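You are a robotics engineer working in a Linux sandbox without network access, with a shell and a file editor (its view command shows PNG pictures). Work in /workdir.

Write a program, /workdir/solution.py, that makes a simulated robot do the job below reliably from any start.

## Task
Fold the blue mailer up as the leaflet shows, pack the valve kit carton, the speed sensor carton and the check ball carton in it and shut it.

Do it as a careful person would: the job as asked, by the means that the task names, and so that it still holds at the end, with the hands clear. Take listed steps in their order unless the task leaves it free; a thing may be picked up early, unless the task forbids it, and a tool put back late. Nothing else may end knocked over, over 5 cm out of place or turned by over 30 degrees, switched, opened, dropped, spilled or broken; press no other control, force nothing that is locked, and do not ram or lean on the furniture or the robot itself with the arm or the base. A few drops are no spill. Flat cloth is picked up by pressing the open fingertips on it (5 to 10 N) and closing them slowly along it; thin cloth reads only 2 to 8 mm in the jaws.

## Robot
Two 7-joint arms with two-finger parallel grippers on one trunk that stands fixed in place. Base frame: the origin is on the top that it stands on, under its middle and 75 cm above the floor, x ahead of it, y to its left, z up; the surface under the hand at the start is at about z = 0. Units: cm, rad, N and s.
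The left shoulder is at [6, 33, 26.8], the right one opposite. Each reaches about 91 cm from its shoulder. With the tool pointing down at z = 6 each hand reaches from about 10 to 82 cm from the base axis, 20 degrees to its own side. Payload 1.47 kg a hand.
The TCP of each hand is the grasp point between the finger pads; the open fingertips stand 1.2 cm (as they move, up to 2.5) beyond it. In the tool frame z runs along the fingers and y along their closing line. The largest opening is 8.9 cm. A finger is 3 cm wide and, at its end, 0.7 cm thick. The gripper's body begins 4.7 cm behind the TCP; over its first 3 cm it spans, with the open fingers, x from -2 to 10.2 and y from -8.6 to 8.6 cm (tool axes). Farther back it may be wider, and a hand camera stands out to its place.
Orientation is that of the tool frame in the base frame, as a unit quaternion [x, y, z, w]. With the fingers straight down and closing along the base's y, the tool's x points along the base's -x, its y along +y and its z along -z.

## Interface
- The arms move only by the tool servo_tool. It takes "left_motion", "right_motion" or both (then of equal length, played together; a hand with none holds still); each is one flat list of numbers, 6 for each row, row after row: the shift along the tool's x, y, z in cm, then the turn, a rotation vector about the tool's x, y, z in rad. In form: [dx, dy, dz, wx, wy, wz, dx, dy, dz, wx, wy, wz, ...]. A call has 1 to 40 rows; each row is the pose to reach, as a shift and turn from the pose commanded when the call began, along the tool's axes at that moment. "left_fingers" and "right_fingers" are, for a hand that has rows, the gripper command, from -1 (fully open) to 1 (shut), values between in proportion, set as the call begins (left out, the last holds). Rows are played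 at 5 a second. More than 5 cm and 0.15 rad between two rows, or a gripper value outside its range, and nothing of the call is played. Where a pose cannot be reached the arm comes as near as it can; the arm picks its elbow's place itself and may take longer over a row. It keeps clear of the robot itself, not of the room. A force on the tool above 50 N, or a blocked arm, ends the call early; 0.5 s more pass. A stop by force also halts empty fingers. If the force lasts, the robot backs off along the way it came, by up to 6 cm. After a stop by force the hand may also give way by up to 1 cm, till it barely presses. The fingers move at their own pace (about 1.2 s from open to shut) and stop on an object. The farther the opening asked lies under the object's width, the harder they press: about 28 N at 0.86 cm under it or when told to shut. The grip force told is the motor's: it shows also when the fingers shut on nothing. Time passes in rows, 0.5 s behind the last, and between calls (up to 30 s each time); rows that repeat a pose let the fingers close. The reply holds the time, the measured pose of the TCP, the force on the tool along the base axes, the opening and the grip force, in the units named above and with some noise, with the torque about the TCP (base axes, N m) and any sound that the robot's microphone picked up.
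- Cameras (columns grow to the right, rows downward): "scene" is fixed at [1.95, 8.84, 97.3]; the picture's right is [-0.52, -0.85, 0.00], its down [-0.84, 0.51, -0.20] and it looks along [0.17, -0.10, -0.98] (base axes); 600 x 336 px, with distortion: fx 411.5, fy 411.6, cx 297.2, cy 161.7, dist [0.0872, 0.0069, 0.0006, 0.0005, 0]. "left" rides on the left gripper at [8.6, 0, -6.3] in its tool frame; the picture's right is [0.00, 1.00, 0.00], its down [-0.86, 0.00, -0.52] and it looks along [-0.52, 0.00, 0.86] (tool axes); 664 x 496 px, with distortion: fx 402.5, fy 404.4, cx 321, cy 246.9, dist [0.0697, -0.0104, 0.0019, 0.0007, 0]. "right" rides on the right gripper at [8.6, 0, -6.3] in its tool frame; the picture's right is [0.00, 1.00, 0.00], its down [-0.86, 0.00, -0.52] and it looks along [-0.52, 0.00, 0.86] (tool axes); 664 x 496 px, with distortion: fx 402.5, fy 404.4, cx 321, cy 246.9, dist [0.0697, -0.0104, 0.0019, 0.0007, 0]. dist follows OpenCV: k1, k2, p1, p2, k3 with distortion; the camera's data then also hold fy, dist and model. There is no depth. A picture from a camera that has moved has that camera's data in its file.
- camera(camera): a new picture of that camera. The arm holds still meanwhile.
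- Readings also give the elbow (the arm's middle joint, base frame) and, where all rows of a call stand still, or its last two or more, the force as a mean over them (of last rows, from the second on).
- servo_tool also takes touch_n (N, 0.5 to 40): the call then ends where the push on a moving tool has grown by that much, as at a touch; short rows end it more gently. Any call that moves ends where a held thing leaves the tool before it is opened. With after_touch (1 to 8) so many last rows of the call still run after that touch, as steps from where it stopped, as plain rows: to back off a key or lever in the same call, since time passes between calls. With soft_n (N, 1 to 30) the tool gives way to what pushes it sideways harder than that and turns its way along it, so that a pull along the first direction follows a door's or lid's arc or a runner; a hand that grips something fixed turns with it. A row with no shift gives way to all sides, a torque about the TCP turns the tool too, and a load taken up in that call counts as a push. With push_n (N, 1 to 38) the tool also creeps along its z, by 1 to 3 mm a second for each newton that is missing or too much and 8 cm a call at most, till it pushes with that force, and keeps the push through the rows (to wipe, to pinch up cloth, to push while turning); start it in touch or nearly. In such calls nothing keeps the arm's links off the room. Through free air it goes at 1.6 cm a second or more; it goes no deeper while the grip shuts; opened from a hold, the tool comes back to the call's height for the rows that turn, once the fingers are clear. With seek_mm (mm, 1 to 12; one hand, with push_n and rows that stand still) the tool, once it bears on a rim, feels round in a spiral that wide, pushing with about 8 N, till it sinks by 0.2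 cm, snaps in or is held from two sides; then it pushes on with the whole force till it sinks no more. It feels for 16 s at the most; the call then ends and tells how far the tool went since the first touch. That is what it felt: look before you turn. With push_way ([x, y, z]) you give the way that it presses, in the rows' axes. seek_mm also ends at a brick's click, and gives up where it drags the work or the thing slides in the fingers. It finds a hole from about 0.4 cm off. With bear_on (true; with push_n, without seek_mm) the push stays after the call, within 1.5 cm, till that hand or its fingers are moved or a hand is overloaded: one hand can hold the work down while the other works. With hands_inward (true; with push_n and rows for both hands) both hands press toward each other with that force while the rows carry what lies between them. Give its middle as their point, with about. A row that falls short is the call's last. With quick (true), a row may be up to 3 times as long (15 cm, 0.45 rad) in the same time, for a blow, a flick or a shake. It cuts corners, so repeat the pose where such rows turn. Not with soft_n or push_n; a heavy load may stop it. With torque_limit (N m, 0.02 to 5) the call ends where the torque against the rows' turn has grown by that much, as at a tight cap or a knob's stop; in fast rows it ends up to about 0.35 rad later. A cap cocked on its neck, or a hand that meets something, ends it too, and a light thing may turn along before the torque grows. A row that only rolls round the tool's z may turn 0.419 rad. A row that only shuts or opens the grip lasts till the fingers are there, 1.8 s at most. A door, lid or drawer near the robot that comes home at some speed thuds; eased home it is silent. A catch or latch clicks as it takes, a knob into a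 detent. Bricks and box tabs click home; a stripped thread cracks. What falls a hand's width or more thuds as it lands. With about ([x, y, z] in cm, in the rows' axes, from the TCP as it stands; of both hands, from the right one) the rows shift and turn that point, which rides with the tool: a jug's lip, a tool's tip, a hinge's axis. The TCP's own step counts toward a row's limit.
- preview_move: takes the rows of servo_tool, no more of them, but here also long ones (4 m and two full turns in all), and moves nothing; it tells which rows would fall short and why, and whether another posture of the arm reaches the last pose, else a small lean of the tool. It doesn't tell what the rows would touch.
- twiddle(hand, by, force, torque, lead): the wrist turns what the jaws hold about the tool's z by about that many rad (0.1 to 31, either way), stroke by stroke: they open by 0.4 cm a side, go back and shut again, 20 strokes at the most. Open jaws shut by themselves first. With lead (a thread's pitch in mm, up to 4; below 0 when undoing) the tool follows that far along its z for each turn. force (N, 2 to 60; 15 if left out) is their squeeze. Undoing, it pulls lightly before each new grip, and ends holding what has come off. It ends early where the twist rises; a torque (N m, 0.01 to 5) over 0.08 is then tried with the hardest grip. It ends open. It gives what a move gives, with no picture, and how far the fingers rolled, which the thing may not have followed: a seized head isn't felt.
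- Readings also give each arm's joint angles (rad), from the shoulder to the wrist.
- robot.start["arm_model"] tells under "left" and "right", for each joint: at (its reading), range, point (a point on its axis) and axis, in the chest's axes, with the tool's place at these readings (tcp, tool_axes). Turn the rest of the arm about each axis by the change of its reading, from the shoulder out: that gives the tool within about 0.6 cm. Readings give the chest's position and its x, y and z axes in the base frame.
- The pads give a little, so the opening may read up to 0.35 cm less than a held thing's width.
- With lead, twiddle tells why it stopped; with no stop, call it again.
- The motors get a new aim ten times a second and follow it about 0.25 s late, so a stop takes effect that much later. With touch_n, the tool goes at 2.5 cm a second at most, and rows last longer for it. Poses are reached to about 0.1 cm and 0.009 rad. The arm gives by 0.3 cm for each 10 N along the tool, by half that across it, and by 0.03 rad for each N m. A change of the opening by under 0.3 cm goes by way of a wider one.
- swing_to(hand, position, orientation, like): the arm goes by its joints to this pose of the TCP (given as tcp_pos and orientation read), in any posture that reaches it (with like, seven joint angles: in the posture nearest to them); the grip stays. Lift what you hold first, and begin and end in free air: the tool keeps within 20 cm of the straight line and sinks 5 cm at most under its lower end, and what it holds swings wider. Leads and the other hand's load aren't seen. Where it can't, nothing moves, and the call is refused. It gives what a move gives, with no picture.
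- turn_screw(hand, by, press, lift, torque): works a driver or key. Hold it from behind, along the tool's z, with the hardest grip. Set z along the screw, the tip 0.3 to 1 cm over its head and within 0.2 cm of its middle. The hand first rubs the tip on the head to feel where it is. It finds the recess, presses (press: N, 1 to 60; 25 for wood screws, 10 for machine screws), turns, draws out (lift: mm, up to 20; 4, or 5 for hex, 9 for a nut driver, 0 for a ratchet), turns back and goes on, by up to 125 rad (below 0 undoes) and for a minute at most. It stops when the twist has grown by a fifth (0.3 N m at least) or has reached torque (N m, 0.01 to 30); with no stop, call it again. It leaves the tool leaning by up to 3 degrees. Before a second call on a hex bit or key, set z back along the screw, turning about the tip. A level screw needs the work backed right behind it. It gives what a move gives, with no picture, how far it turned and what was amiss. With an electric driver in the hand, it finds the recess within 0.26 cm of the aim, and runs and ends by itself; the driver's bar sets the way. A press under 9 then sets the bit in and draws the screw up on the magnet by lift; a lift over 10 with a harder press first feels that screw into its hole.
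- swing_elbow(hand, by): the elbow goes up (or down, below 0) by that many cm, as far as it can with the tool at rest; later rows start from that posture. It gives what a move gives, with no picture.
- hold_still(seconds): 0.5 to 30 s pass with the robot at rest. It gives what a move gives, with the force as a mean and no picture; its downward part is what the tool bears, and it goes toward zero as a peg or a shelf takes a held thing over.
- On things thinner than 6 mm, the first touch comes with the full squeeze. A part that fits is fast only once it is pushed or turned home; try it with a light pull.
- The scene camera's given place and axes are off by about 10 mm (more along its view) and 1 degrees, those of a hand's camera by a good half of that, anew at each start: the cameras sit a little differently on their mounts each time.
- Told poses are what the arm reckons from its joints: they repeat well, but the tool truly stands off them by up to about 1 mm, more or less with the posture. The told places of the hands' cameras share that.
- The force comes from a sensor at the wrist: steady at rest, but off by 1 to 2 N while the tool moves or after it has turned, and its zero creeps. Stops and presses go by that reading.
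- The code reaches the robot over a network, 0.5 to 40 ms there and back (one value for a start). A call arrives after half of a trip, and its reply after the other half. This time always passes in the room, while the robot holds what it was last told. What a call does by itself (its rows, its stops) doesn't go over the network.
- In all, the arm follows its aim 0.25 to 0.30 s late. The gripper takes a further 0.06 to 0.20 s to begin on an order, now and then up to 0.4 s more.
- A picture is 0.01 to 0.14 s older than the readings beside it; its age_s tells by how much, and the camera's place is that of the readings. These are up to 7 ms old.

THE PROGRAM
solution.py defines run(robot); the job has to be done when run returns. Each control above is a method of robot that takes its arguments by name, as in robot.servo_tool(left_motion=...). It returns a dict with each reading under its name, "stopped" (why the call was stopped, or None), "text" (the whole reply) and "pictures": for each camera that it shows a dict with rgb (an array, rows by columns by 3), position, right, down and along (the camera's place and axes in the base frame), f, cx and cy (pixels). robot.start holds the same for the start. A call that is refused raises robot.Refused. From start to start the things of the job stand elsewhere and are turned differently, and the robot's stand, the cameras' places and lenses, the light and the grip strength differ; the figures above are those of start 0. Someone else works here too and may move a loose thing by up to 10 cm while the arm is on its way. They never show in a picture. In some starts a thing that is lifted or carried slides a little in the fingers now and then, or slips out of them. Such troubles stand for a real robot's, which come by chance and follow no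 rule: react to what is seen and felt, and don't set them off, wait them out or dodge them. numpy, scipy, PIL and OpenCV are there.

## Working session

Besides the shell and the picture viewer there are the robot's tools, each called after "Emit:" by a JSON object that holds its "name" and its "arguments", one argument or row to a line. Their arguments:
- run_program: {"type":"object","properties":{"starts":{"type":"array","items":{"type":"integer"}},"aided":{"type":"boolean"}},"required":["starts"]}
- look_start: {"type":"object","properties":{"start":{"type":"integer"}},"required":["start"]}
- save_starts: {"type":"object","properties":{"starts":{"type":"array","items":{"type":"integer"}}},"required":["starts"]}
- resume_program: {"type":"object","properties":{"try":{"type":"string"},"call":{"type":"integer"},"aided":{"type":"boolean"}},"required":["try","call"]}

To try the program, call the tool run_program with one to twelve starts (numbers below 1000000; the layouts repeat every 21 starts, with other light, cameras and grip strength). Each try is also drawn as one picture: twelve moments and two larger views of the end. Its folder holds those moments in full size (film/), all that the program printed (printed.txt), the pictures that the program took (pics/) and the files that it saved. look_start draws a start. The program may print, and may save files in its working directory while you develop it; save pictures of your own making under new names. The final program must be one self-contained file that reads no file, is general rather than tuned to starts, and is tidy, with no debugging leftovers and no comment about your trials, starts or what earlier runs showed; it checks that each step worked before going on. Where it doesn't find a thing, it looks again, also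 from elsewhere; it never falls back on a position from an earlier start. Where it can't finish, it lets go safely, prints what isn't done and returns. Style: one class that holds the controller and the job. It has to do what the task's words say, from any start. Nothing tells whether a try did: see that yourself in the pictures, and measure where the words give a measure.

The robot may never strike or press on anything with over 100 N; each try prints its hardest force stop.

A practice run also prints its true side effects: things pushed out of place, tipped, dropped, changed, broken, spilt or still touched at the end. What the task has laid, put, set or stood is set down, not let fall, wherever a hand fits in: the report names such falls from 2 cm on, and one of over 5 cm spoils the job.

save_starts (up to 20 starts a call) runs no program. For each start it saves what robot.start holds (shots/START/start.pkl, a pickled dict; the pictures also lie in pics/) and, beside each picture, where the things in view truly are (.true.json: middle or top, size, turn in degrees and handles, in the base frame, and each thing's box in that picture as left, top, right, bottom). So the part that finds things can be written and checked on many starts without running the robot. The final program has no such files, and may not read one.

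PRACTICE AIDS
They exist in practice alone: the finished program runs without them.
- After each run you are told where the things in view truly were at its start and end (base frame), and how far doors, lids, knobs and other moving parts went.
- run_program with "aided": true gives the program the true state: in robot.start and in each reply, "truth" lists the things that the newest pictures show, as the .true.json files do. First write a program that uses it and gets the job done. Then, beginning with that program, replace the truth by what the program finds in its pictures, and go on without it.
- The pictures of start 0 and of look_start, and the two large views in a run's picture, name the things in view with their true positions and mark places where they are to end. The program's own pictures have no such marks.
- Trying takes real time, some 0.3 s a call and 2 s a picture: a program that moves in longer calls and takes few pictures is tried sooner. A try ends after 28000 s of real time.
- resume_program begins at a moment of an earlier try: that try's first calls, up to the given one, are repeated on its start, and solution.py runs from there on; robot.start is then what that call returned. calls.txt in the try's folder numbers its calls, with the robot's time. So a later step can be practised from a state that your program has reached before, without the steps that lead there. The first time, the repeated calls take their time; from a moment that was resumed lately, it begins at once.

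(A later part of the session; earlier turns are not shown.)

View /workdir/tmp/sc0.png

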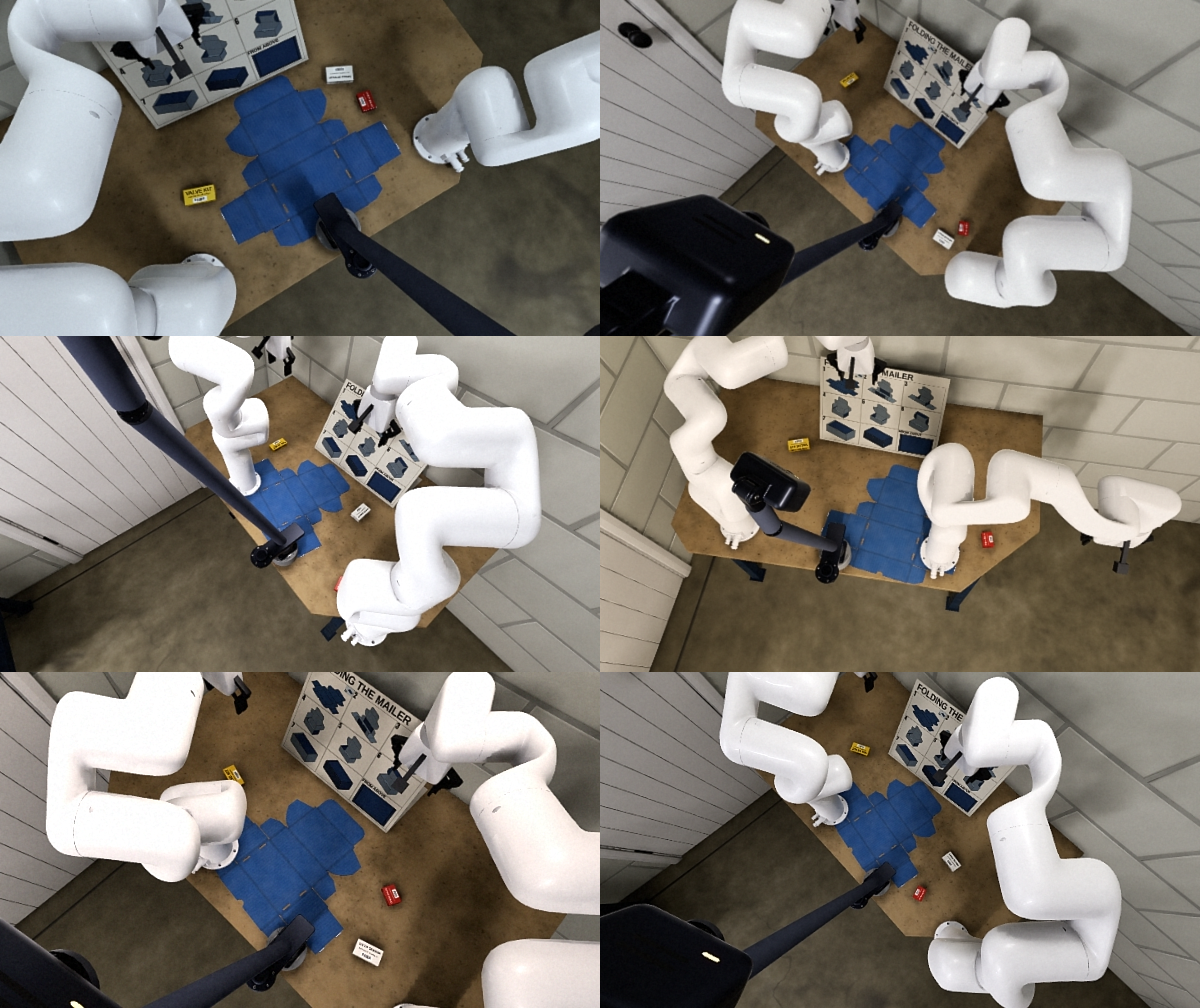

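View /workdir/tmp/sc6.png

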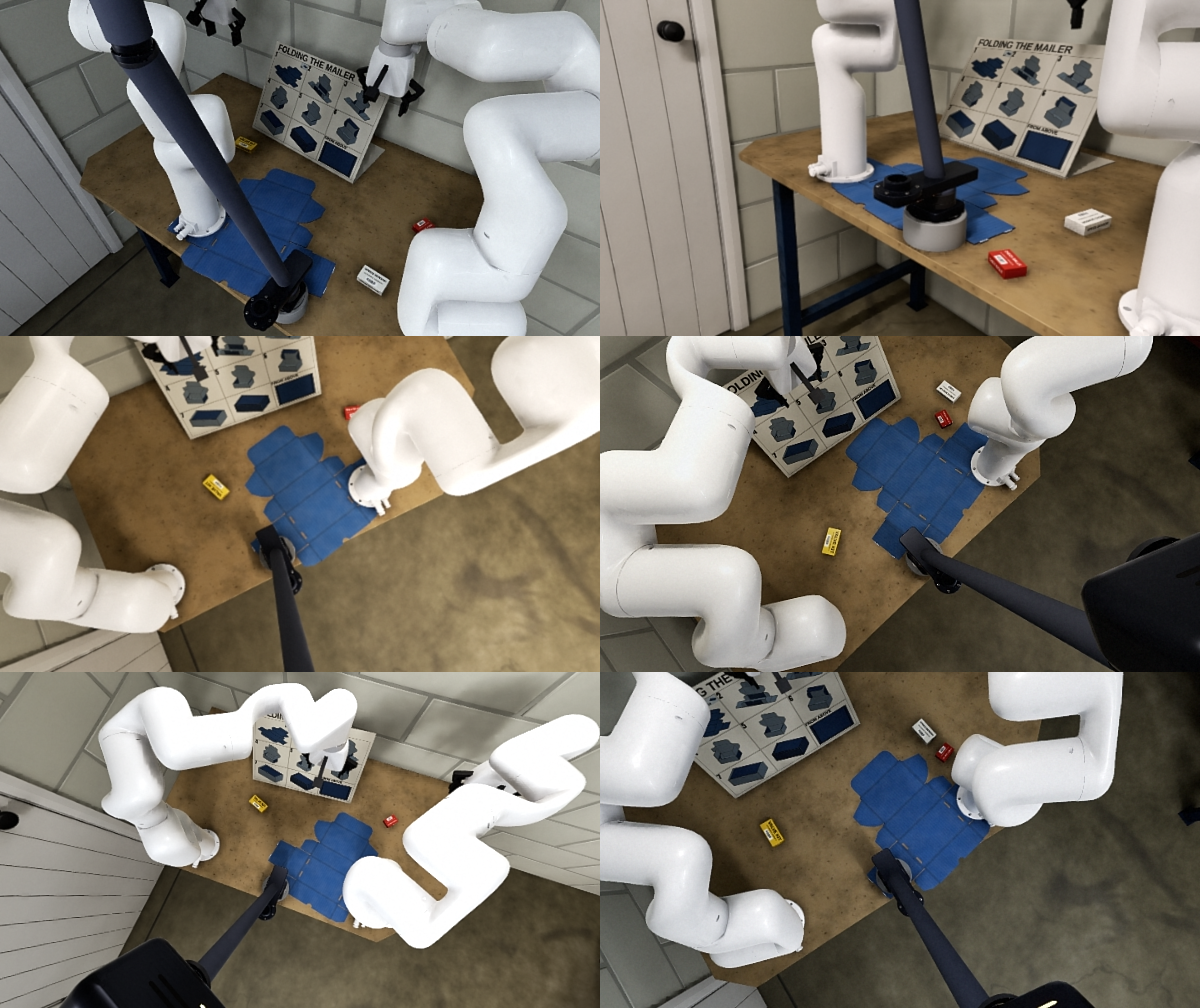

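View /workdir/tmp/sc12.png

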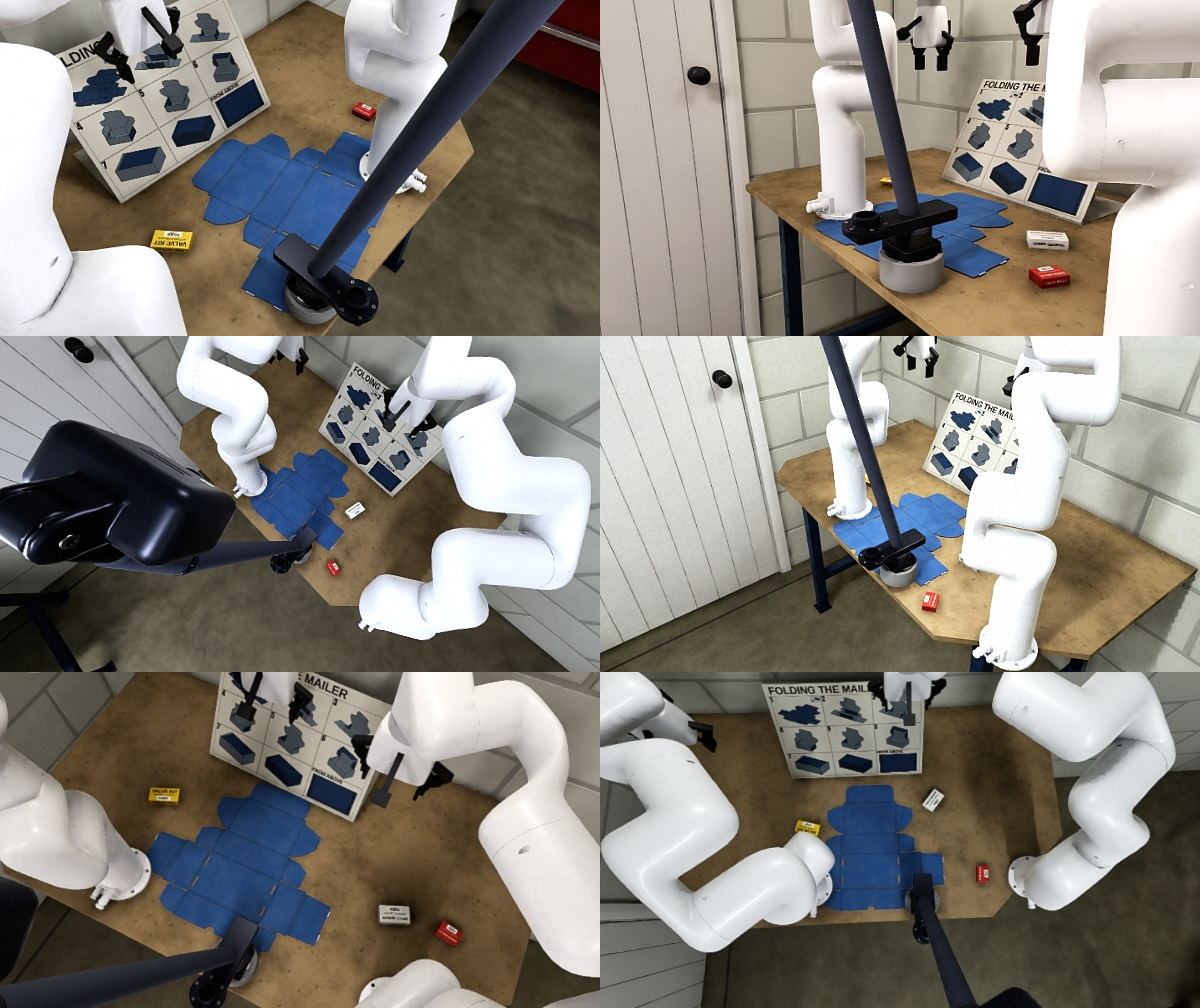

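```bash
cd /workdir; python3 -c "
import json,pickle,numpy as np,collections
acc=collections.defaultdict(list)
for i in range(40):
    things={}
    for c in ('scene','left','right'):
        d=json.load(open(f'shots/{i}/pics/000_{c}.true.json'))
        for t in d['things']: things[t['name']]=t
    m=things.get('blue mailer')
    if not m: print('no',i); continue
    ax=[t['axis'] for n,t in things.items() if n in('blue mailer lid','blue mailer back wall','blue mailer tuck flap')]
    a=np.radians(m['yaw']+90)
    R=np.array([[np.cos(a),-np.sin(a),0],[np.sin(a),np.cos(a),0],[0,0,1]])
    c=np.array(m['centre']);c[2]=0
    for n,t in things.items():
        if n.startswith('blue mailer ') and 'pivot' in t:
            f=lambda p:R.T@(np.array(p)-c)
            acc[n].append(np.r_[f(t['centre']),f(t['pivot']),R.T@t['axis'],f(t['handles'][0]) if 'handles' in t else [0,0,0],t['shut_open']])
    if i>20: print(i,m['centre'],m['yaw'],m['size'],[ (n[:5],t['centre'][:2],t['size']) for n,t in things.items() if 'carton' in n])
np.set_printoptions(precision=2,suppress=True,linewidth=200)
for n,v in acc.items(): print(n.ljust(32),len(v),np.mean(v,0))
"
```

```text
21 [13.0, -0.9, 0.2] -92.0 [18.6, 10.8, 0.3] [('valve', [23.6, 23.8], [7.2, 3.6, 1.7]), ('speed', [32.5, -20.9], [6.6, 3.8, 1.8]), ('check', [23.1, -22.9], [4.8, 3.4, 1.6])]
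22 [12.8, 11.1, 0.2] -93.0 [18.6, 10.8, 0.3] [('valve', [35.3, 51.9], [7.2, 3.6, 1.7]), ('speed', [9.3, -19.6], [6.6, 3.8, 1.8]), ('check', [17.1, -22.8], [4.8, 3.4, 1.6])]
23 [11.5, 16.3, 0.2] -101.0 [18.6, 10.8, 0.3] [('valve', [28.3, 40.2], [7.2, 3.6, 1.7]), ('speed', [31.8, -6.4], [6.6, 3.8, 1.8]), ('check', [7.5, -21.1], [4.8, 3.4, 1.6])]
24 [7.4, -16.5, 0.2] -98.0 [18.6, 10.8, 0.3] [('valve', [37.7, 21.1], [7.2, 3.6, 1.7]), ('speed', [24.8, -39.0], [6.6, 3.8, 1.8]), ('check', [12.5, -48.0], [4.8, 3.4, 1.6])]
25 [11.3, 15.6, 0.2] -97.0 [18.6, 10.8, 0.3] [('valve', [24.6, 45.2], [7.2, 3.6, 1.7]), ('speed', [13.0, -15.2], [6.6, 3.8, 1.8]), ('check', [28.3, -10.8], [4.8, 3.4, 1.6])]
26 [12.0, 14.6, 0.2] -98.0 [18.6, 10.8, 0.3] [('valve', [31.0, 44.3], [7.2, 3.6, 1.7]), ('speed', [25.7, -13.6], [6.6, 3.8, 1.8]), ('check', [8.6, -13.8], [4.8, 3.4, 1.6])]
27 [6.3, 16.8, 0.2] -80.0 [18.6, 10.8, 0.3] [('valve', [35.0, 42.3], [7.2, 3.6, 1.7]), ('speed', [15.9, -14.0], [6.6, 3.8, 1.8]), ('check', [37.2, -18.1], [4.8, 3.4, 1.6])]
28 [9.5, 15.9, 0.2] -95.0 [18.6, 10.8, 0.3] [('speed', [22.1, -14.0], [6.6, 3.8, 1.8]), ('check', [1.0, -13.1], [4.8, 3.4, 1.6])]
29 [5.9, -16.9, 0.2] -78.0 [18.6, 10.8, 0.3] [('valve', [25.3, 8.0], [7.2, 3.6, 1.7]), ('speed', [18.5, -43.2], [6.6, 3.8, 1.8]), ('check', [28.2, -38.7], [4.8, 3.4, 1.6])]
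30 [12.7, -15.6, 0.2] -80.0 [18.6, 10.8, 0.3] [('valve', [20.2, 16.1], [7.2, 3.6, 1.7]), ('speed', [31.6, -39.7], [6.6, 3.8, 1.8]), ('check', [26.2, -32.6], [4.8, 3.4, 1.6])]
31 [9.3, -16.0, 0.2] -101.0 [18.6, 10.8, 0.3] [('valve', [29.0, 18.9], [7.2, 3.6, 1.7]), ('speed', [33.0, -44.5], [6.6, 3.8, 1.8]), ('check', [40.2, -33.7], [4.8, 3.4, 1.6])]
32 [4.5, -16.5, 0.2] -78.0 [18.6, 10.8, 0.3] [('valve', [28.7, 22.5], [7.2, 3.6, 1.7]), ('speed', [31.1, -30.3], [6.6, 3.8, 1.8]), ('check', [22.6, -32.1], [4.8, 3.4, 1.6])]
33 [11.0, -15.5, 0.2] -77.0 [18.6, 10.8, 0.3] [('valve', [27.2, 9.6], [7.2, 3.6, 1.7]), ('speed', [8.5, -52.0], [6.6, 3.8, 1.8]), ('check', [20.5, -44.4], [4.8, 3.4, 1.6])]
34 [9.0, 16.9, 0.2] -82.0 [18.6, 10.8, 0.3] [('valve', [25.6, 42.0], [7.2, 3.6, 1.7]), ('speed', [27.3, -4.1], [6.6, 3.8, 1.8]), ('check', [16.3, -12.9], [4.8, 3.4, 1.6])]
35 [10.9, 14.5, 0.2] -86.0 [18.6, 10.8, 0.3] [('valve', [22.3, 45.0], [7.2, 3.6, 1.7]), ('speed', [26.2, -4.8], [6.6, 3.8, 1.8]), ('check', [4.3, -13.4], [4.8, 3.4, 1.6])]
36 [6.6, 15.3, 0.2] -90.0 [18.6, 10.8, 0.3] [('valve', [18.7, 43.6], [7.2, 3.6, 1.7]), ('speed', [18.8, -8.7], [6.6, 3.8, 1.8]), ('check', [0.1, -13.3], [4.8, 3.4, 1.6])]
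37 [14.8, 8.8, 0.2] -89.0 [18.6, 10.8, 0.3] [('valve', [27.3, 35.5], [7.2, 3.6, 1.7]), ('speed', [24.7, -26.9], [6.6, 3.8, 1.8]), ('check', [26.3, -39.0], [4.8, 3.4, 1.6])]
38 [9.8, 15.1, 0.2] -91.0 [18.6, 10.8, 0.3] [('valve', [23.8, 34.3], [7.2, 3.6, 1.7]), ('speed', [31.3, -5.6], [6.6, 3.8, 1.8]), ('check', [7.4, -19.0], [4.8, 3.4, 1.6])]
39 [13.3, 14.3, 0.2] -108.0 [18.6, 10.8, 0.3] [('valve', [33.1, 47.9], [7.2, 3.6, 1.7]), ('speed', [26.8, -11.4], [6.6, 3.8, 1.8]), ('check', [10.4, -14.6], [4.8, 3.4, 1.6])]
blue mailer left lid wing        38 [16.95 10.56  0.2  16.77  8.23  0.2   1.    0.    0.   18.   12.82  0.2  90.    0.  ]
blue mailer tuck flap            40 [24.97  0.04  0.2  22.16  0.03  0.2   0.   -1.    0.   26.98  0.04  0.2  90.    0.  ]
blue mailer lid                  40 [16.95  0.03  0.2  11.69  0.02  0.2   0.   -1.    0.    0.    0.    0.   90.    0.  ]
blue mailer left back ear        34 [ 8.4  11.4   0.2   8.61  9.01  0.2   1.    0.    0.    8.01 13.21  0.2  90.    0.  ]
blue mailer back wall            34 [ 8.58  0.01  0.2   5.4  -0.    0.2   0.   -1.    0.    0.    0.    0.   90.    0.  ]
blue mailer right lid wing       39 [ 16.97 -10.49   0.2   16.79  -8.18   0.2   -1.    -0.     0.    18.04 -12.77   0.2   90.     0.  ]
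blue mailer right back ear       34 [  8.42 -11.36   0.2    8.64  -8.98   0.2   -1.    -0.     0.     8.05 -13.18   0.2   90.     0.  ]
blue mailer left outer wall      11 [-0.04 12.51  0.2  -0.    9.31  0.2   1.    0.    0.    0.    0.    0.   90.    0.  ]
blue mailer left wall top        12 [-0.01 15.98  0.2   0.01 15.64  0.2   1.    0.    0.    0.    0.    0.   90.    0.  ]
blue mailer left inner wall      16 [-0.03 19.41  0.2  -0.01 16.33  0.2   1.    0.    0.   -0.01 21.74  0.2  90.    0.  ]
blue mailer right outer wall     16 [  0.02 -12.48   0.2    0.02  -9.31   0.2   -1.    -0.     0.     0.     0.     0.    90.     0.  ]
blue mailer right inner wall     11 [  0.09 -19.4    0.2    0.06 -16.3    0.2   -1.    -0.01   0.     0.09 -21.74   0.2   90.     0.  ]
blue mailer right wall top       10 [  0.06 -15.98   0.2    0.05 -15.63   0.2   -1.    -0.     0.     0.     0.     0.    90.     0.  ]
```

```bash
cd /workdir; mkdir -p dev; cat > dev/lib0.py <<'EOF'
import numpy as np, cv2, time
from scipy.spatial.transform import Rotation as Rot, Slerp
np.set_printoptions(precision=2, suppress=True, linewidth=200)
DOWN = np.diag([-1., 1., -1.])
def rz(a): return Rot.from_euler('z', a, degrees=True).as_matrix()
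def ry(a): return Rot.from_euler('y', a, degrees=True).as_matrix()
def rx(a): return Rot.from_euler('x', a, degrees=True).as_matrix()
class B:
    def __init__(s, robot):
        s.r = robot; s.last = robot.start; s.cmd = {}
        for h in ('left', 'right'): s.cmd[h] = s.pose(h)
    def pose(s, h):
        return np.array(s.last[h + '_tcp_pos'], float), Rot.from_quat(s.last[h + '_orientation']).as_matrix()
    def rows(s, h, poses):
        p0, R0 = s.cmd[h]
        return [float(v) for p, R in poses for v in np.r_[R0.T @ (p - p0), Rot.from_matrix(R0.T @ R).as_rotvec()]]
    def line(s, a, b, step=3., turn=.12, n=None):
        w = Rot.from_matrix(a[1].T @ b[1]).as_rotvec()
        n = n or max(1, int(np.ceil(max(np.linalg.norm(b[0] - a[0]) / step, np.linalg.norm(w) / turn))))
        return [(a[0] + (b[0] - a[0]) * k / n, a[1] @ Rot.from_rotvec(w * k / n).as_matrix()) for k in range(1, n + 1)]
    def go(s, h, p, R=None, step=3., fingers=None, **kw):
        R = s.cmd[h][1] if R is None else R
        ps = s.line(s.cmd[h], (np.array(p, float), R), step)
        for i in range(0, len(ps), 40):
            a = {h + '_motion': s.rows(h, ps[i:i + 40])}
            if fingers is not None: a[h + '_fingers'] = fingers
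            s.last = s.r.servo_tool(**a, **kw)
            s.cmd[h] = ps[i:i + 40][-1]
            if s.last['stopped']:
                s.cmd[h] = s.pose(h); break
        print('go', h, np.array(p), '->', s.last[h + '_tcp_pos'], s.last[h + '_ft_force'], s.last['stopped'], s.last[h+'_joint angles'])
        return s.last
    def swing(s, h, p, R, like=None):
        kw = {} if like is None else {'like': [float(v) for v in like]}
        s.last = s.r.swing_to(hand=h, position=[float(v) for v in p], orientation=[float(v) for v in Rot.from_matrix(R).as_quat()], **kw)
        s.cmd[h] = (np.array(p, float), R)
        print('swing', h, s.last[h + '_tcp_pos'], s.last['stopped'], s.last[h+'_joint angles'])
EOF
cat dev/lib0.py > solution.py; cat >> solution.py <<'EOF'
def run(robot):
    b = B(robot)
    r = b.go('left', [32, 11.5, 32])
    print(r['text']); print(r.keys(), r['pictures'].keys())
    b.go('left', [32, 3, 26], ry(-25) @ DOWN)
    r = robot.camera(camera='left'); print(r['text'])
    for y in (15, 3, -9):
        for (x, z) in ((42, 24), (37, 14)):
            b.go('left', [x, y, z], ry(-25) @ DOWN)
            robot.camera(camera='left')
    b.go('left', [30, 10, 28], DOWN)
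    b.go('left', [25, 0, 28], rz(-90) @ ry(20) @ DOWN)
    robot.camera(camera='left')
    b.go('left', [12, 5, 22], rz(-90) @ ry(20) @ DOWN)
    robot.camera(camera='left')
    robot.camera(camera='scene')
EOF
```

```text
(no output)
```

Emit:
{"name": "run_program", "arguments": {
  "starts": [0],
  "aided": true
}}

```text
start 0: the program ran to its end; ended at 21 s after 21 calls; force stops 0; side effects: none; picture: runs/004_start0/film.png
truly, at the start (base frame, cm): blue mailer middle [13.0, -0.9, 0.2], turned -92.0 degrees; valve kit carton middle [23.6, 23.8, 0.9], turned -110.0 degrees; blue mailer inside top [13.4, -0.9, 0.3], turned -92.0 degrees; speed sensor carton middle [32.5, -20.9, 0.9], turned 63.0 degrees; check ball carton middle [23.1, -22.9, 0.8], turned 168.0 degrees; leaflet middle [51.6, 3.6, 13.3], turned -95.0 degrees; blue mailer left lid wing middle [30.3, 9.1, 0.2], turned to 0.0 degrees (shut 90.0, open 0.0); blue mailer tuck flap middle [38.0, -1.7, 0.2], turned to 0.0 degrees (shut 90.0, open 0.0); blue mailer lid middle [29.9, -1.4, 0.2], turned to 0.0 degrees (shut 90.0, open 0.0); blue mailer left back ear middle [21.8, 10.2, 0.2], turned to -0.0 degrees (shut 90.0, open 0.0); blue mailer back wall middle [21.6, -1.2, 0.2], turned to -0.0 degrees (shut 90.0, open 0.0); blue mailer right lid wing middle [29.6, -11.9, 0.2], turned to 0.0 degrees (shut 90.0, open 0.0); blue mailer right back ear middle [21.0, -12.5, 0.2], turned to -0.0 degrees (shut 90.0, open 0.0); blue mailer left outer wall middle [13.4, 11.6, 0.2], turned to 0.0 degrees (shut 90.0, open 0.0); blue mailer left wall top middle [13.5, 15.1, 0.2], turned to -0.0 degrees (shut 90.0, open 0.0); blue mailer left inner wall middle [13.6, 18.5, 0.2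], turned to -0.0 degrees (shut 90.0, open 0.0)
truly, at the end (base frame, cm): blue mailer middle [13.0, -0.9, 0.2], turned -92.0 degrees; valve kit carton middle [23.6, 23.8, 0.9], turned -110.0 degrees; blue mailer inside top [13.4, -0.9, 0.3], turned -92.0 degrees; speed sensor carton middle [32.5, -20.9, 0.9], turned 63.0 degrees; check ball carton middle [23.1, -22.9, 0.8], turned 168.0 degrees; blue mailer left outer wall middle [13.4, 11.6, 0.2], turned to 0.0 degrees (shut 90.0, open 0.0); blue mailer left front ear middle [5.0, 10.8, 0.2], turned to 0.0 degrees (shut 90.0, open 0.0); blue mailer front wall middle [4.5, -0.6, 0.2], turned to -0.0 degrees (shut 90.0, open 0.0); blue mailer left wall top middle [13.5, 15.1, 0.2], turned to -0.0 degrees (shut 90.0, open 0.0); blue mailer left back ear middle [21.8, 10.2, 0.2], turned to -0.0 degrees (shut 90.0, open 0.0); blue mailer back wall middle [21.6, -1.2, 0.2], turned to -0.0 degrees (shut 90.0, open 0.0); blue mailer left inner wall middle [13.6, 18.5, 0.2], turned to -0.0 degrees (shut 90.0, open 0.0); blue mailer right outer wall middle [12.6, -13.4, 0.2], turned to 0.0 degrees (shut 90.0, open 0.0); blue mailer right front ear middle [4.2, -12.0, 0.2], turned to 0.0 degrees (shut 90.0, open 0.0); blue mailer left lid wing middle [30.3, 9.1, 0.2], turned to 0.0 degrees (shut 90.0, open 0.0); blue mailer lid middle [29.9, -1.4, 0.2], turned to 0.0 degrees (shut 90.0, open 0.0)
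truly, parts that move: blue mailer left lid wing turns from 90 (shut) to 0 (open) degrees: 0 at the start, 0 to 0 on the way, 0 at the end; blue mailer tuck flap turns from 90 (shut) to 0 (open) degrees: 0 at the start, 0 to 0 on the way, 0 at the end; blue mailer lid turns from 90 (shut) to 0 (open) degrees: 0 at the start, 0 to 0 on the way, 0 at the end; blue mailer left back ear turns from 90 (shut) to 0 (open) degrees: -0 at the start, -0 to -0 on the way, -0 at the end; blue mailer back wall turns from 90 (shut) to 0 (open) degrees: -0 at the start, -0 to -0 on the way, -0 at the end; blue mailer right lid wing turns from 90 (shut) to 0 (open) degrees: 0 at the start, 0 to 0 on the way, 0 at the end; blue mailer right back ear turns from 90 (shut) to 0 (open) degrees: -0 at the start, -0 to -0 on the way, -0 at the end; blue mailer left outer wall turns from 90 (shut) to 0 (open) degrees: 0 at the start, 0 to 0 on the way, 0 at the end
o left [32.  11.5 32. ] -> [31.87, 11.5, 31.97] [0.5, 0.2, 0.0] None [0.621, -0.489, 0.058, 2.238, 0.026, 1.389, -2.477]
t: 1.6
left_tcp_pos: [31.87, 11.5, 31.97]
left_orientation: [0.001, 1.0, 0.0, 0.002]
left_ft_force: [0.5, 0.2, 0.0]
left_moment: [-0.03, 0.08, 0.0]
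left_finger_gap: 8.88
left_finger_force: 0.0
left_joint angles: [0.621, -0.489, 0.058, 2.238, 0.026, 1.389, -2.477]
left_elbow: [-1.61, 38.11, 55.09]
right_tcp_pos: [36.3, -28.72, 33.5]
right_orientation: [0.0, 1.0, 0.0, 0.0]
right_ft_force: [-0.1, 0.0, -0.1]
right_moment: [0.01, -0.01, 0.01]
right_finger_gap: 8.88
right_finger_force: 0.2
right_joint angles: [1.23, -0.869, -0.681, 2.229, -0.503, 1.646, -2.433]
right_elbow: [2.51, -52.69, 48.79]
left joints allow a turn about the tool's z of: [0.698, -6.283]
chest position: [-0.01, 0.0, 26.8]
chest axes: [[1.0, 0.0, 0.0], [0.0, 1.0, 0.0], [0.0, 0.0, 1.0]]
dict_keys(['stopped', 'text', 't', 'left_tcp_pos', 'left_orientation', 'left_ft_force', 'left_moment', 'left_finger_gap', 'left_finger_force', 'left_joint angles', 'left_elbow', 'right_tcp_pos', 'right_orientation', 'right_ft_force', 'right_moment', 'right_finger_gap', 'right_finger_force', 'right_joint angles', 'right_elbow', "left joints allow a turn about the tool's z of", 'chest position', 'chest axes', 'truth', 'pictures']) dict_keys([])
go left [32  3 26] -> [32.01, 2.99, 26.02] [0.3, 0.2, 0.4] None [0.595, -0.48, 0.389, 2.48, -0.239, 0.873, -2.044]
taken
go left [42 15 24] -> [42.04, 15.02, 23.93] [0.2, 0.2, -0.2] None [0.487, -0.487, 0.056, 2.606, -0.316, 0.668, -2.389]
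go left [37 15 14] -> [36.92, 14.99, 13.95] [0.1, 0.3, 0.2] None [0.417, -0.45, 0.182, 2.876, -0.457, 0.375, -2.15]
go left [42  3 24] -> [42.03, 2.94, 23.97] [-0.1, 0.5, 0.3] None [0.466, -0.216, 0.323, 2.342, -0.365, 0.724, -2.112]
go left [37  3 14] -> [37.02, 3.05, 13.99] [0.2, 0.2, -0.1] None [0.435, -0.147, 0.421, 2.564, -0.599, 0.492, -1.782]
go left [42 -9 24] -> [42.0, -9.0, 23.98] [-0.4, 0.4, 0.0] None [0.511, 0.12, 0.489, 1.972, -0.55, 0.89, -1.84]
go left [37 -9 14] -> [37.01, -9.01, 13.93] [0.1, 0.5, 0.1] None [0.574, 0.195, 0.483, 2.169, -0.759, 0.714, -1.538]
go left [30 10 28] -> [29.92, 9.96, 28.0] [0.0, 0.4, 0.2] None [0.531, -0.513, 0.192, 2.361, 0.099, 1.283, -2.471]
go left [25  0 28] -> [25.01, -0.03, 27.95] [0.1, 0.6, -1.0] None [2.82, -0.665, -1.307, 1.888, -0.614, 1.827, -3.058]
go left [12  5 22] -> [11.96, 4.96, 22.0] [0.1, 0.3, -0.9] None [2.677, -0.74, -1.035, 2.321, -0.511, 1.641, -2.752]
```

```bash
cd /workdir; ls runs/004_start0 runs/004_start0/*/; cat runs/004_start0/calls.txt | head -30
```

```text
runs/004_start0:
calls.txt
film
film.png
pics
printed.txt
solution.py

runs/004_start0/film/:
00_0s.png
01_0s.png
02_6s.png
03_6s.png
04_11s.png
05_11s.png
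06_19s.png
07_19s.png
08_21s.png
09_21s.png
10_21s.png
11_21s.png

runs/004_start0/pics/:
000_left.json
000_left.png
000_right.json
000_right.png
000_scene.json
000_scene.png
003_left.json
003_left.png
005_left.json
005_left.png
008_left.json
008_left.png
010_left.json
010_left.png
012_left.json
012_left.png
015_left.json
015_left.png
017_left.json
017_left.png
021_left.json
021_left.png
023_left.json
023_left.png
024_scene.json
024_scene.png
1 1.6 s servo_tool
2 3.0 s servo_tool
3 3.0 s camera
4 4.8 s servo_tool
5 4.8 s camera
6 6.4 s servo_tool
7 6.4 s camera
8 8.2 s servo_tool
9 8.2 s camera
10 9.6 s servo_tool
11 9.7 s camera
12 11.4 s servo_tool
13 11.5 s camera
14 12.9 s servo_tool
15 12.9 s camera
16 15.3 s servo_tool
17 18.7 s servo_tool
18 18.7 s camera
19 20.5 s servo_tool
20 20.5 s camera
21 20.6 s camera
```

View /workdir/runs/004_start0/film.png

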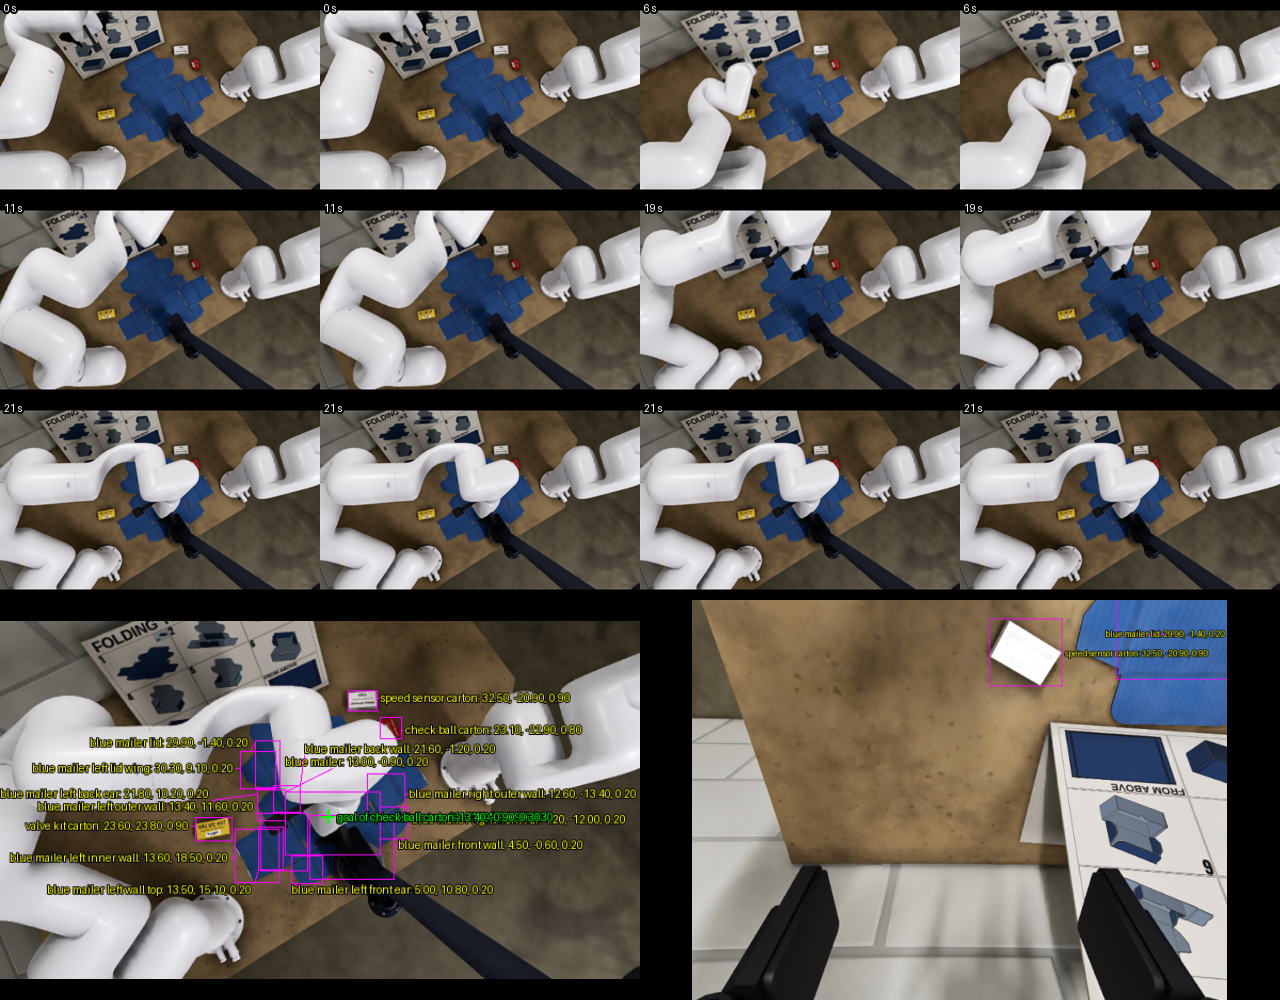

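```bash
cd /workdir; python3 -c "
from PIL import Image
import numpy as np
p='runs/004_start0/pics/'
f=lambda n:np.array(Image.open(p+n+'_left.png').convert('RGB'))[::-1,::-1]
Image.fromarray(np.vstack([np.hstack([f('005'),f('010'),f('015')]),np.hstack([f('008'),f('012'),f('017')])])).save('tmp/a.png')
Image.fromarray(np.hstack([f('021'),f('023')])).save('tmp/b.png')
"
```

```text
(no output)
```

View /workdir/tmp/a.png

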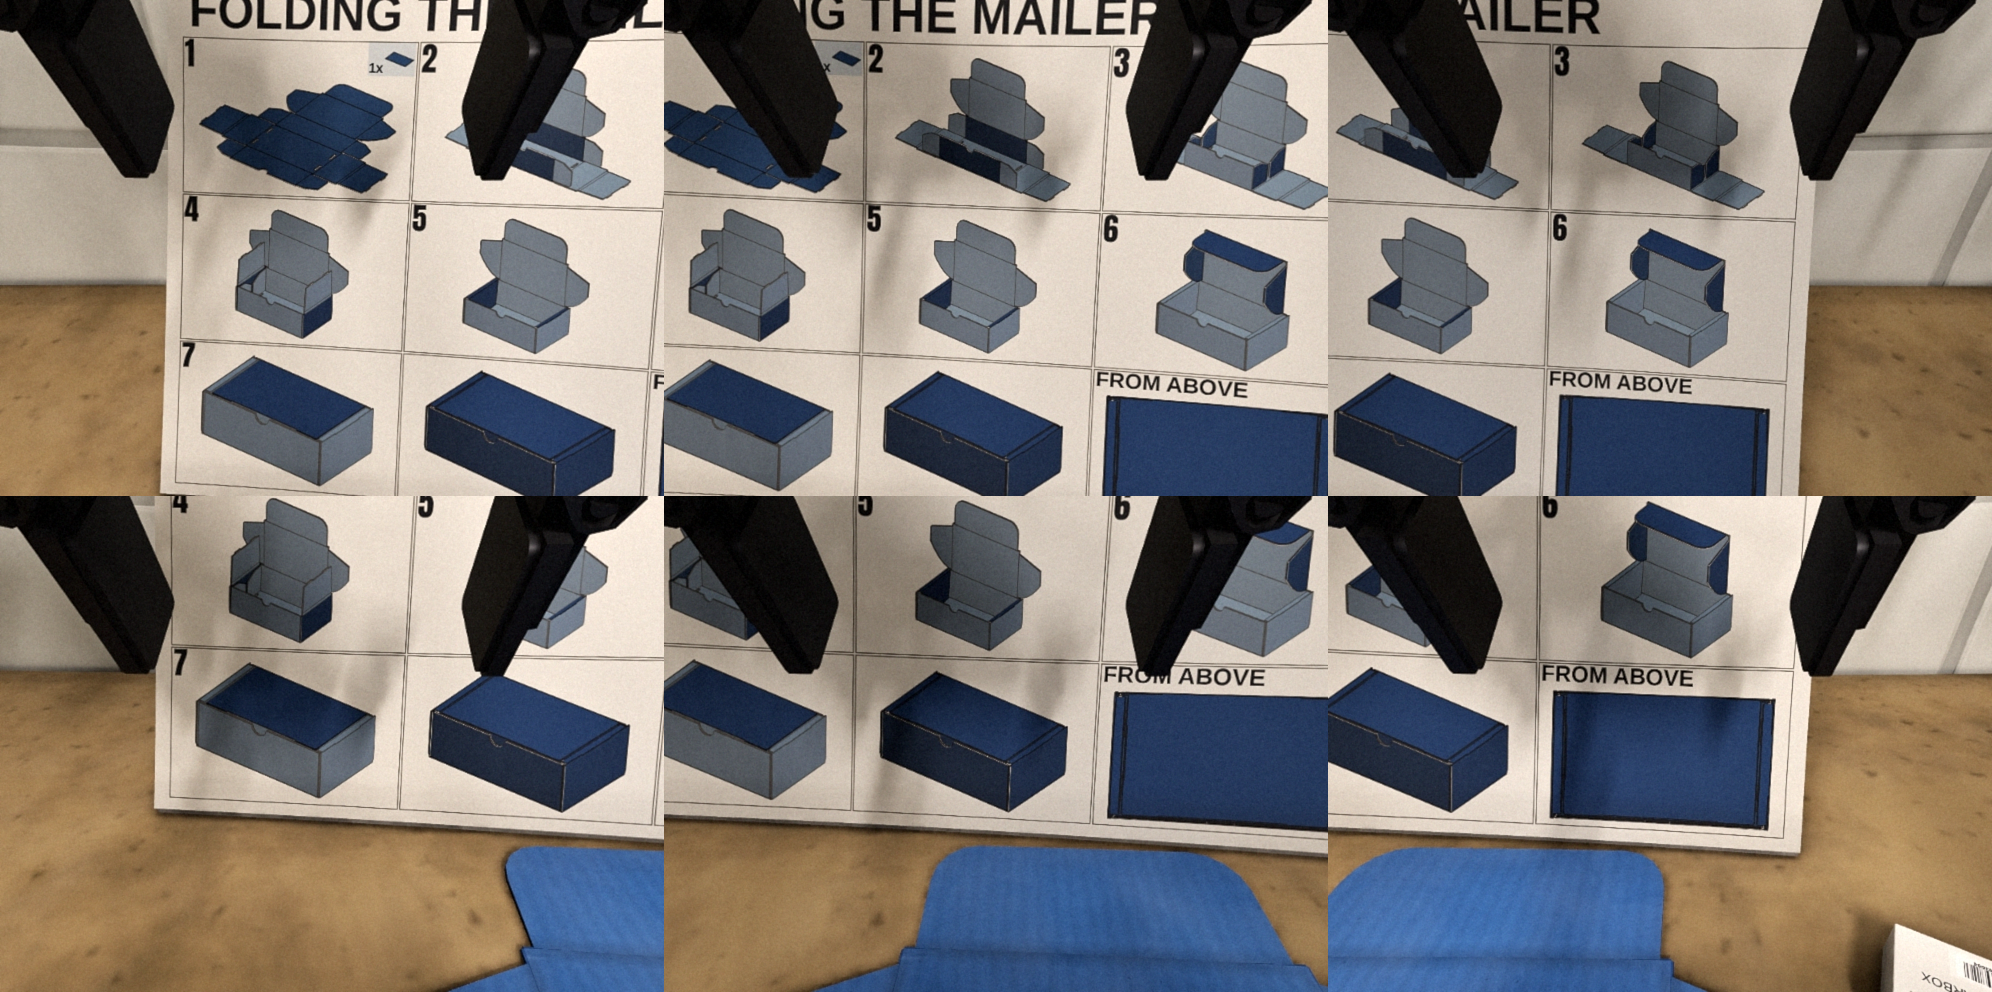

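View /workdir/tmp/b.png

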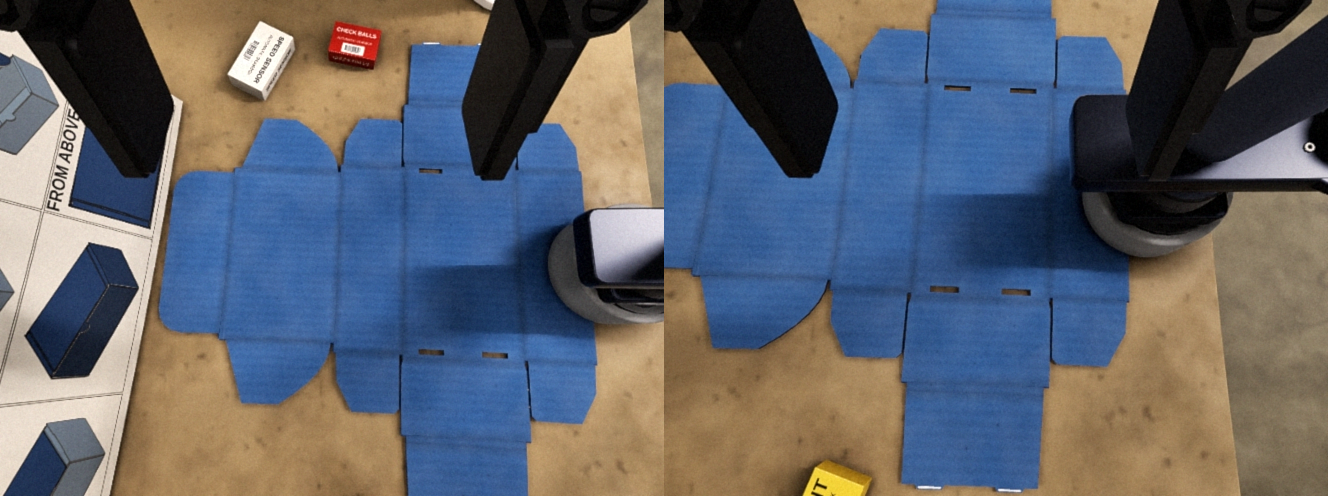

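```bash
cd /workdir; cat > dev/lib0.py <<'EOF'
import numpy as np, cv2, time
from scipy.spatial.transform import Rotation as Rot, Slerp
np.set_printoptions(precision=2, suppress=True, linewidth=200)
def rz(a): return Rot.from_euler('z', a, degrees=True).as_matrix()
def ry(a): return Rot.from_euler('y', a, degrees=True).as_matrix()
def rx(a): return Rot.from_euler('x', a, degrees=True).as_matrix()
def V(*a): return np.array(a, float)
def tool(cam, tilt=0., toward=0.):
    """fingers down, camera side towards azimuth cam; the body leans by tilt towards azimuth toward"""
    return rz(toward) @ ry(tilt) @ rz(-toward) @ rz(cam) @ np.diag([1., -1., -1.])
def tipz(gap):
    return 1.2 - 4.204 + np.sqrt(5.5**2 - (3.5465 - (8.89 - gap) / 2)**2)
def fcmd(gap): return 1 - 2 * gap / 8.89
class B:
    def __init__(s, robot):
        s.r = robot; s.last = robot.start; s.cmd = {}; s.T = {}; s.n = 0
        for h in ('left', 'right'): s.cmd[h] = s.pose(h)
        s.take(s.last)
    def take(s, r):
        t = r.get('truth')
        if t:
            if isinstance(t, dict): t = t['things']
            for x in t: s.T[x['name'].replace('blue mailer ', '')] = x
            s.new = [x['name'].replace('blue mailer ', '') for x in t]
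        if 'blue mailer' in s.T:
            m = s.T['blue mailer']; s.c = V(*m['centre'][:2], 0); s.yaw = m['yaw'] + 90; s.M = rz(s.yaw)
    def W(s, p, R=None):
        q = s.c + s.M @ np.array(p, float)
        return q if R is None else (q, s.M @ R)
    def tip(s, p, R, off=(0, 0, 2.44)):
        q, R = s.W(p, R); return q - R @ np.array(off, float), R
    def look(s, cam='scene'):
        r = s.r.camera(camera=cam); s.n += 1; s.take(r)
        m = s.T['blue mailer']
        print(' [%d %s]' % (s.n, cam), m['centre'], m['yaw'], m['tilt'], {n: s.T[n]['now'] for n in s.new if 'now' in s.T[n] and abs(s.T[n]['now']) > .4})
    def pose(s, h):
        return np.array(s.last[h + '_tcp_pos'], float), Rot.from_quat(s.last[h + '_orientation']).as_matrix()
    def rows(s, h, poses):
        p0, R0 = s.cmd[h]
        return [float(v) for p, R in poses for v in np.r_[R0.T @ (p - p0), Rot.from_matrix(R0.T @ R).as_rotvec()]]
    def line(s, a, b, step=3., turn=.12, n=None):
        w = Rot.from_matrix(a[1].T @ b[1]).as_rotvec()
        n = n or max(1, int(np.ceil(max(np.linalg.norm(b[0] - a[0]) / step, np.linalg.norm(w) / turn))))
        return [(a[0] + (b[0] - a[0]) * k / n, a[1] @ Rot.from_rotvec(w * k / n).as_matrix()) for k in range(1, n + 1)]
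    def path(s, h, way, step=3.):
        ps = [s.cmd[h]]
        for w in way: ps += s.line(ps[-1], w, step)
        return ps[1:]
    def play(s, paths, fingers={}, tag='', **kw):
        n = max(len(p) for p in paths.values())
        paths = {h: p + [p[-1]] * (n - len(p)) for h, p in paths.items()}
        for i in range(0, n, 40):
            a = {h + '_motion': s.rows(h, p[i:i + 40]) for h, p in paths.items()}
            for h, f in fingers.items(): a[h + '_fingers'] = float(f)
            s.last = s.r.servo_tool(**a, **kw); s.n += 1
            for h, p in paths.items():
                s.cmd[h] = p[i:i + 40][-1]
                if s.last['stopped'] or 'push_n' in kw: s.cmd[h] = s.pose(h)
            if s.last['stopped']: break
        for h in paths:
            p, R = s.pose(h)
            t = s.M.T @ (p + R @ V(0, 0, tipz(s.last[h + '_finger_gap'])) - s.c)
            print(s.n, tag, h[0], 'tip', t, 'err', s.M.T @ (p - paths[h][-1][0]), 'F', s.M.T @ V(*s.last[h + '_ft_force']), 'gap', s.last[h + '_finger_gap'], s.last['stopped'] or '')
        for l in s.last['text'].split('\n'):
            if not l.startswith(('t:', 'left_', 'right_', 'chest', 'left joints', 'right joints', 'truth')): print('    >', l[:300])
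        return s.last
    def go(s, h, *way, step=3., f=None, **kw):
        return s.play({h: s.path(h, way, step)}, {} if f is None else {h: f}, **kw)
    def by(s, h, d, **kw):
        return s.go(h, (s.cmd[h][0] + s.M @ np.array(d, float), s.cmd[h][1]), **kw)
    def grip(s, h, f, n=1):
        return s.play({h: [s.cmd[h]] * n}, {h: f})
    def swing(s, h, pose, like=None):
        p, R = pose
        kw = {} if like is None else {'like': [float(v) for v in like]}
        s.last = s.r.swing_to(hand=h, position=[float(v) for v in p], orientation=[float(v) for v in Rot.from_matrix(R).as_quat()], **kw); s.n += 1
        s.cmd[h] = s.pose(h)
        print(s.n, 'swing', h, s.cmd[h][0] - p, s.last['stopped'], s.last[h+'_joint angles'])
EOF
cat dev/lib0.py > solution.py; cat >> solution.py <<'EOF'
def run(robot):
    b = B(robot)
    b.go('left', (V(30, 22, 30), b.cmd['left'][1]), f=1)
    b.go('right', (V(30, -22, 30), b.cmd['right'][1]), f=1)
    b.swing('left', (V(30, 22, 28), tool(0)), like=[0.5, -0.5, 0, 2.3, 0, 1.3, 0])
    b.swing('right', (V(30, -22, 28), tool(0)), like=[0.5, -0.5, 0, 2.3, 0, 1.3, 0])
    # holder
    Rh = tool(0, 30, -90)
    b.go('right', b.tip([17, 0, 12], Rh), b.tip([17, 0, 2], Rh), f=1)
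    b.by('right', [0, 0, -3], touch_n=3, step=.3)
    b.play({'right': [b.cmd['right']] * 8}, push_n=12, bear_on=True, push_way=list(b.cmd['right'][1].T @ V(0, 0, -1)))
    # lifter: side face of the shut fingers, camera outward
    Rl = tool(90)
    b.go('left', b.tip([18, 16, 12], Rl), b.tip([18, 16, 1.5], Rl), f=1)
    print(b.last['left_joint angles'])
    b.by('left', [0, 0, -3], touch_n=3, step=.3)
    b.by('left', [0, 0, .1])
    b.by('left', [0, -2, 0], touch_n=3, step=.2)
    b.look()
    p0 = b.cmd['left'][0].copy(); R0 = b.cmd['left'][1]
    L = 5.3
    arc = lambda a: (p0 + b.M @ V(0, L * (np.cos(np.radians(a)) - 1) - .03, L * np.sin(np.radians(a))), R0)
    for a0 in (0, 15, 30):
        b.play({'left': [arc(a) for a in np.arange(a0 + 3, a0 + 16, 3)]})
        b.look()
    b.look('right'); b.look('left')
    b.by('left', [0, 3, 0]); b.look()
EOF
```

```text
(no output)
```

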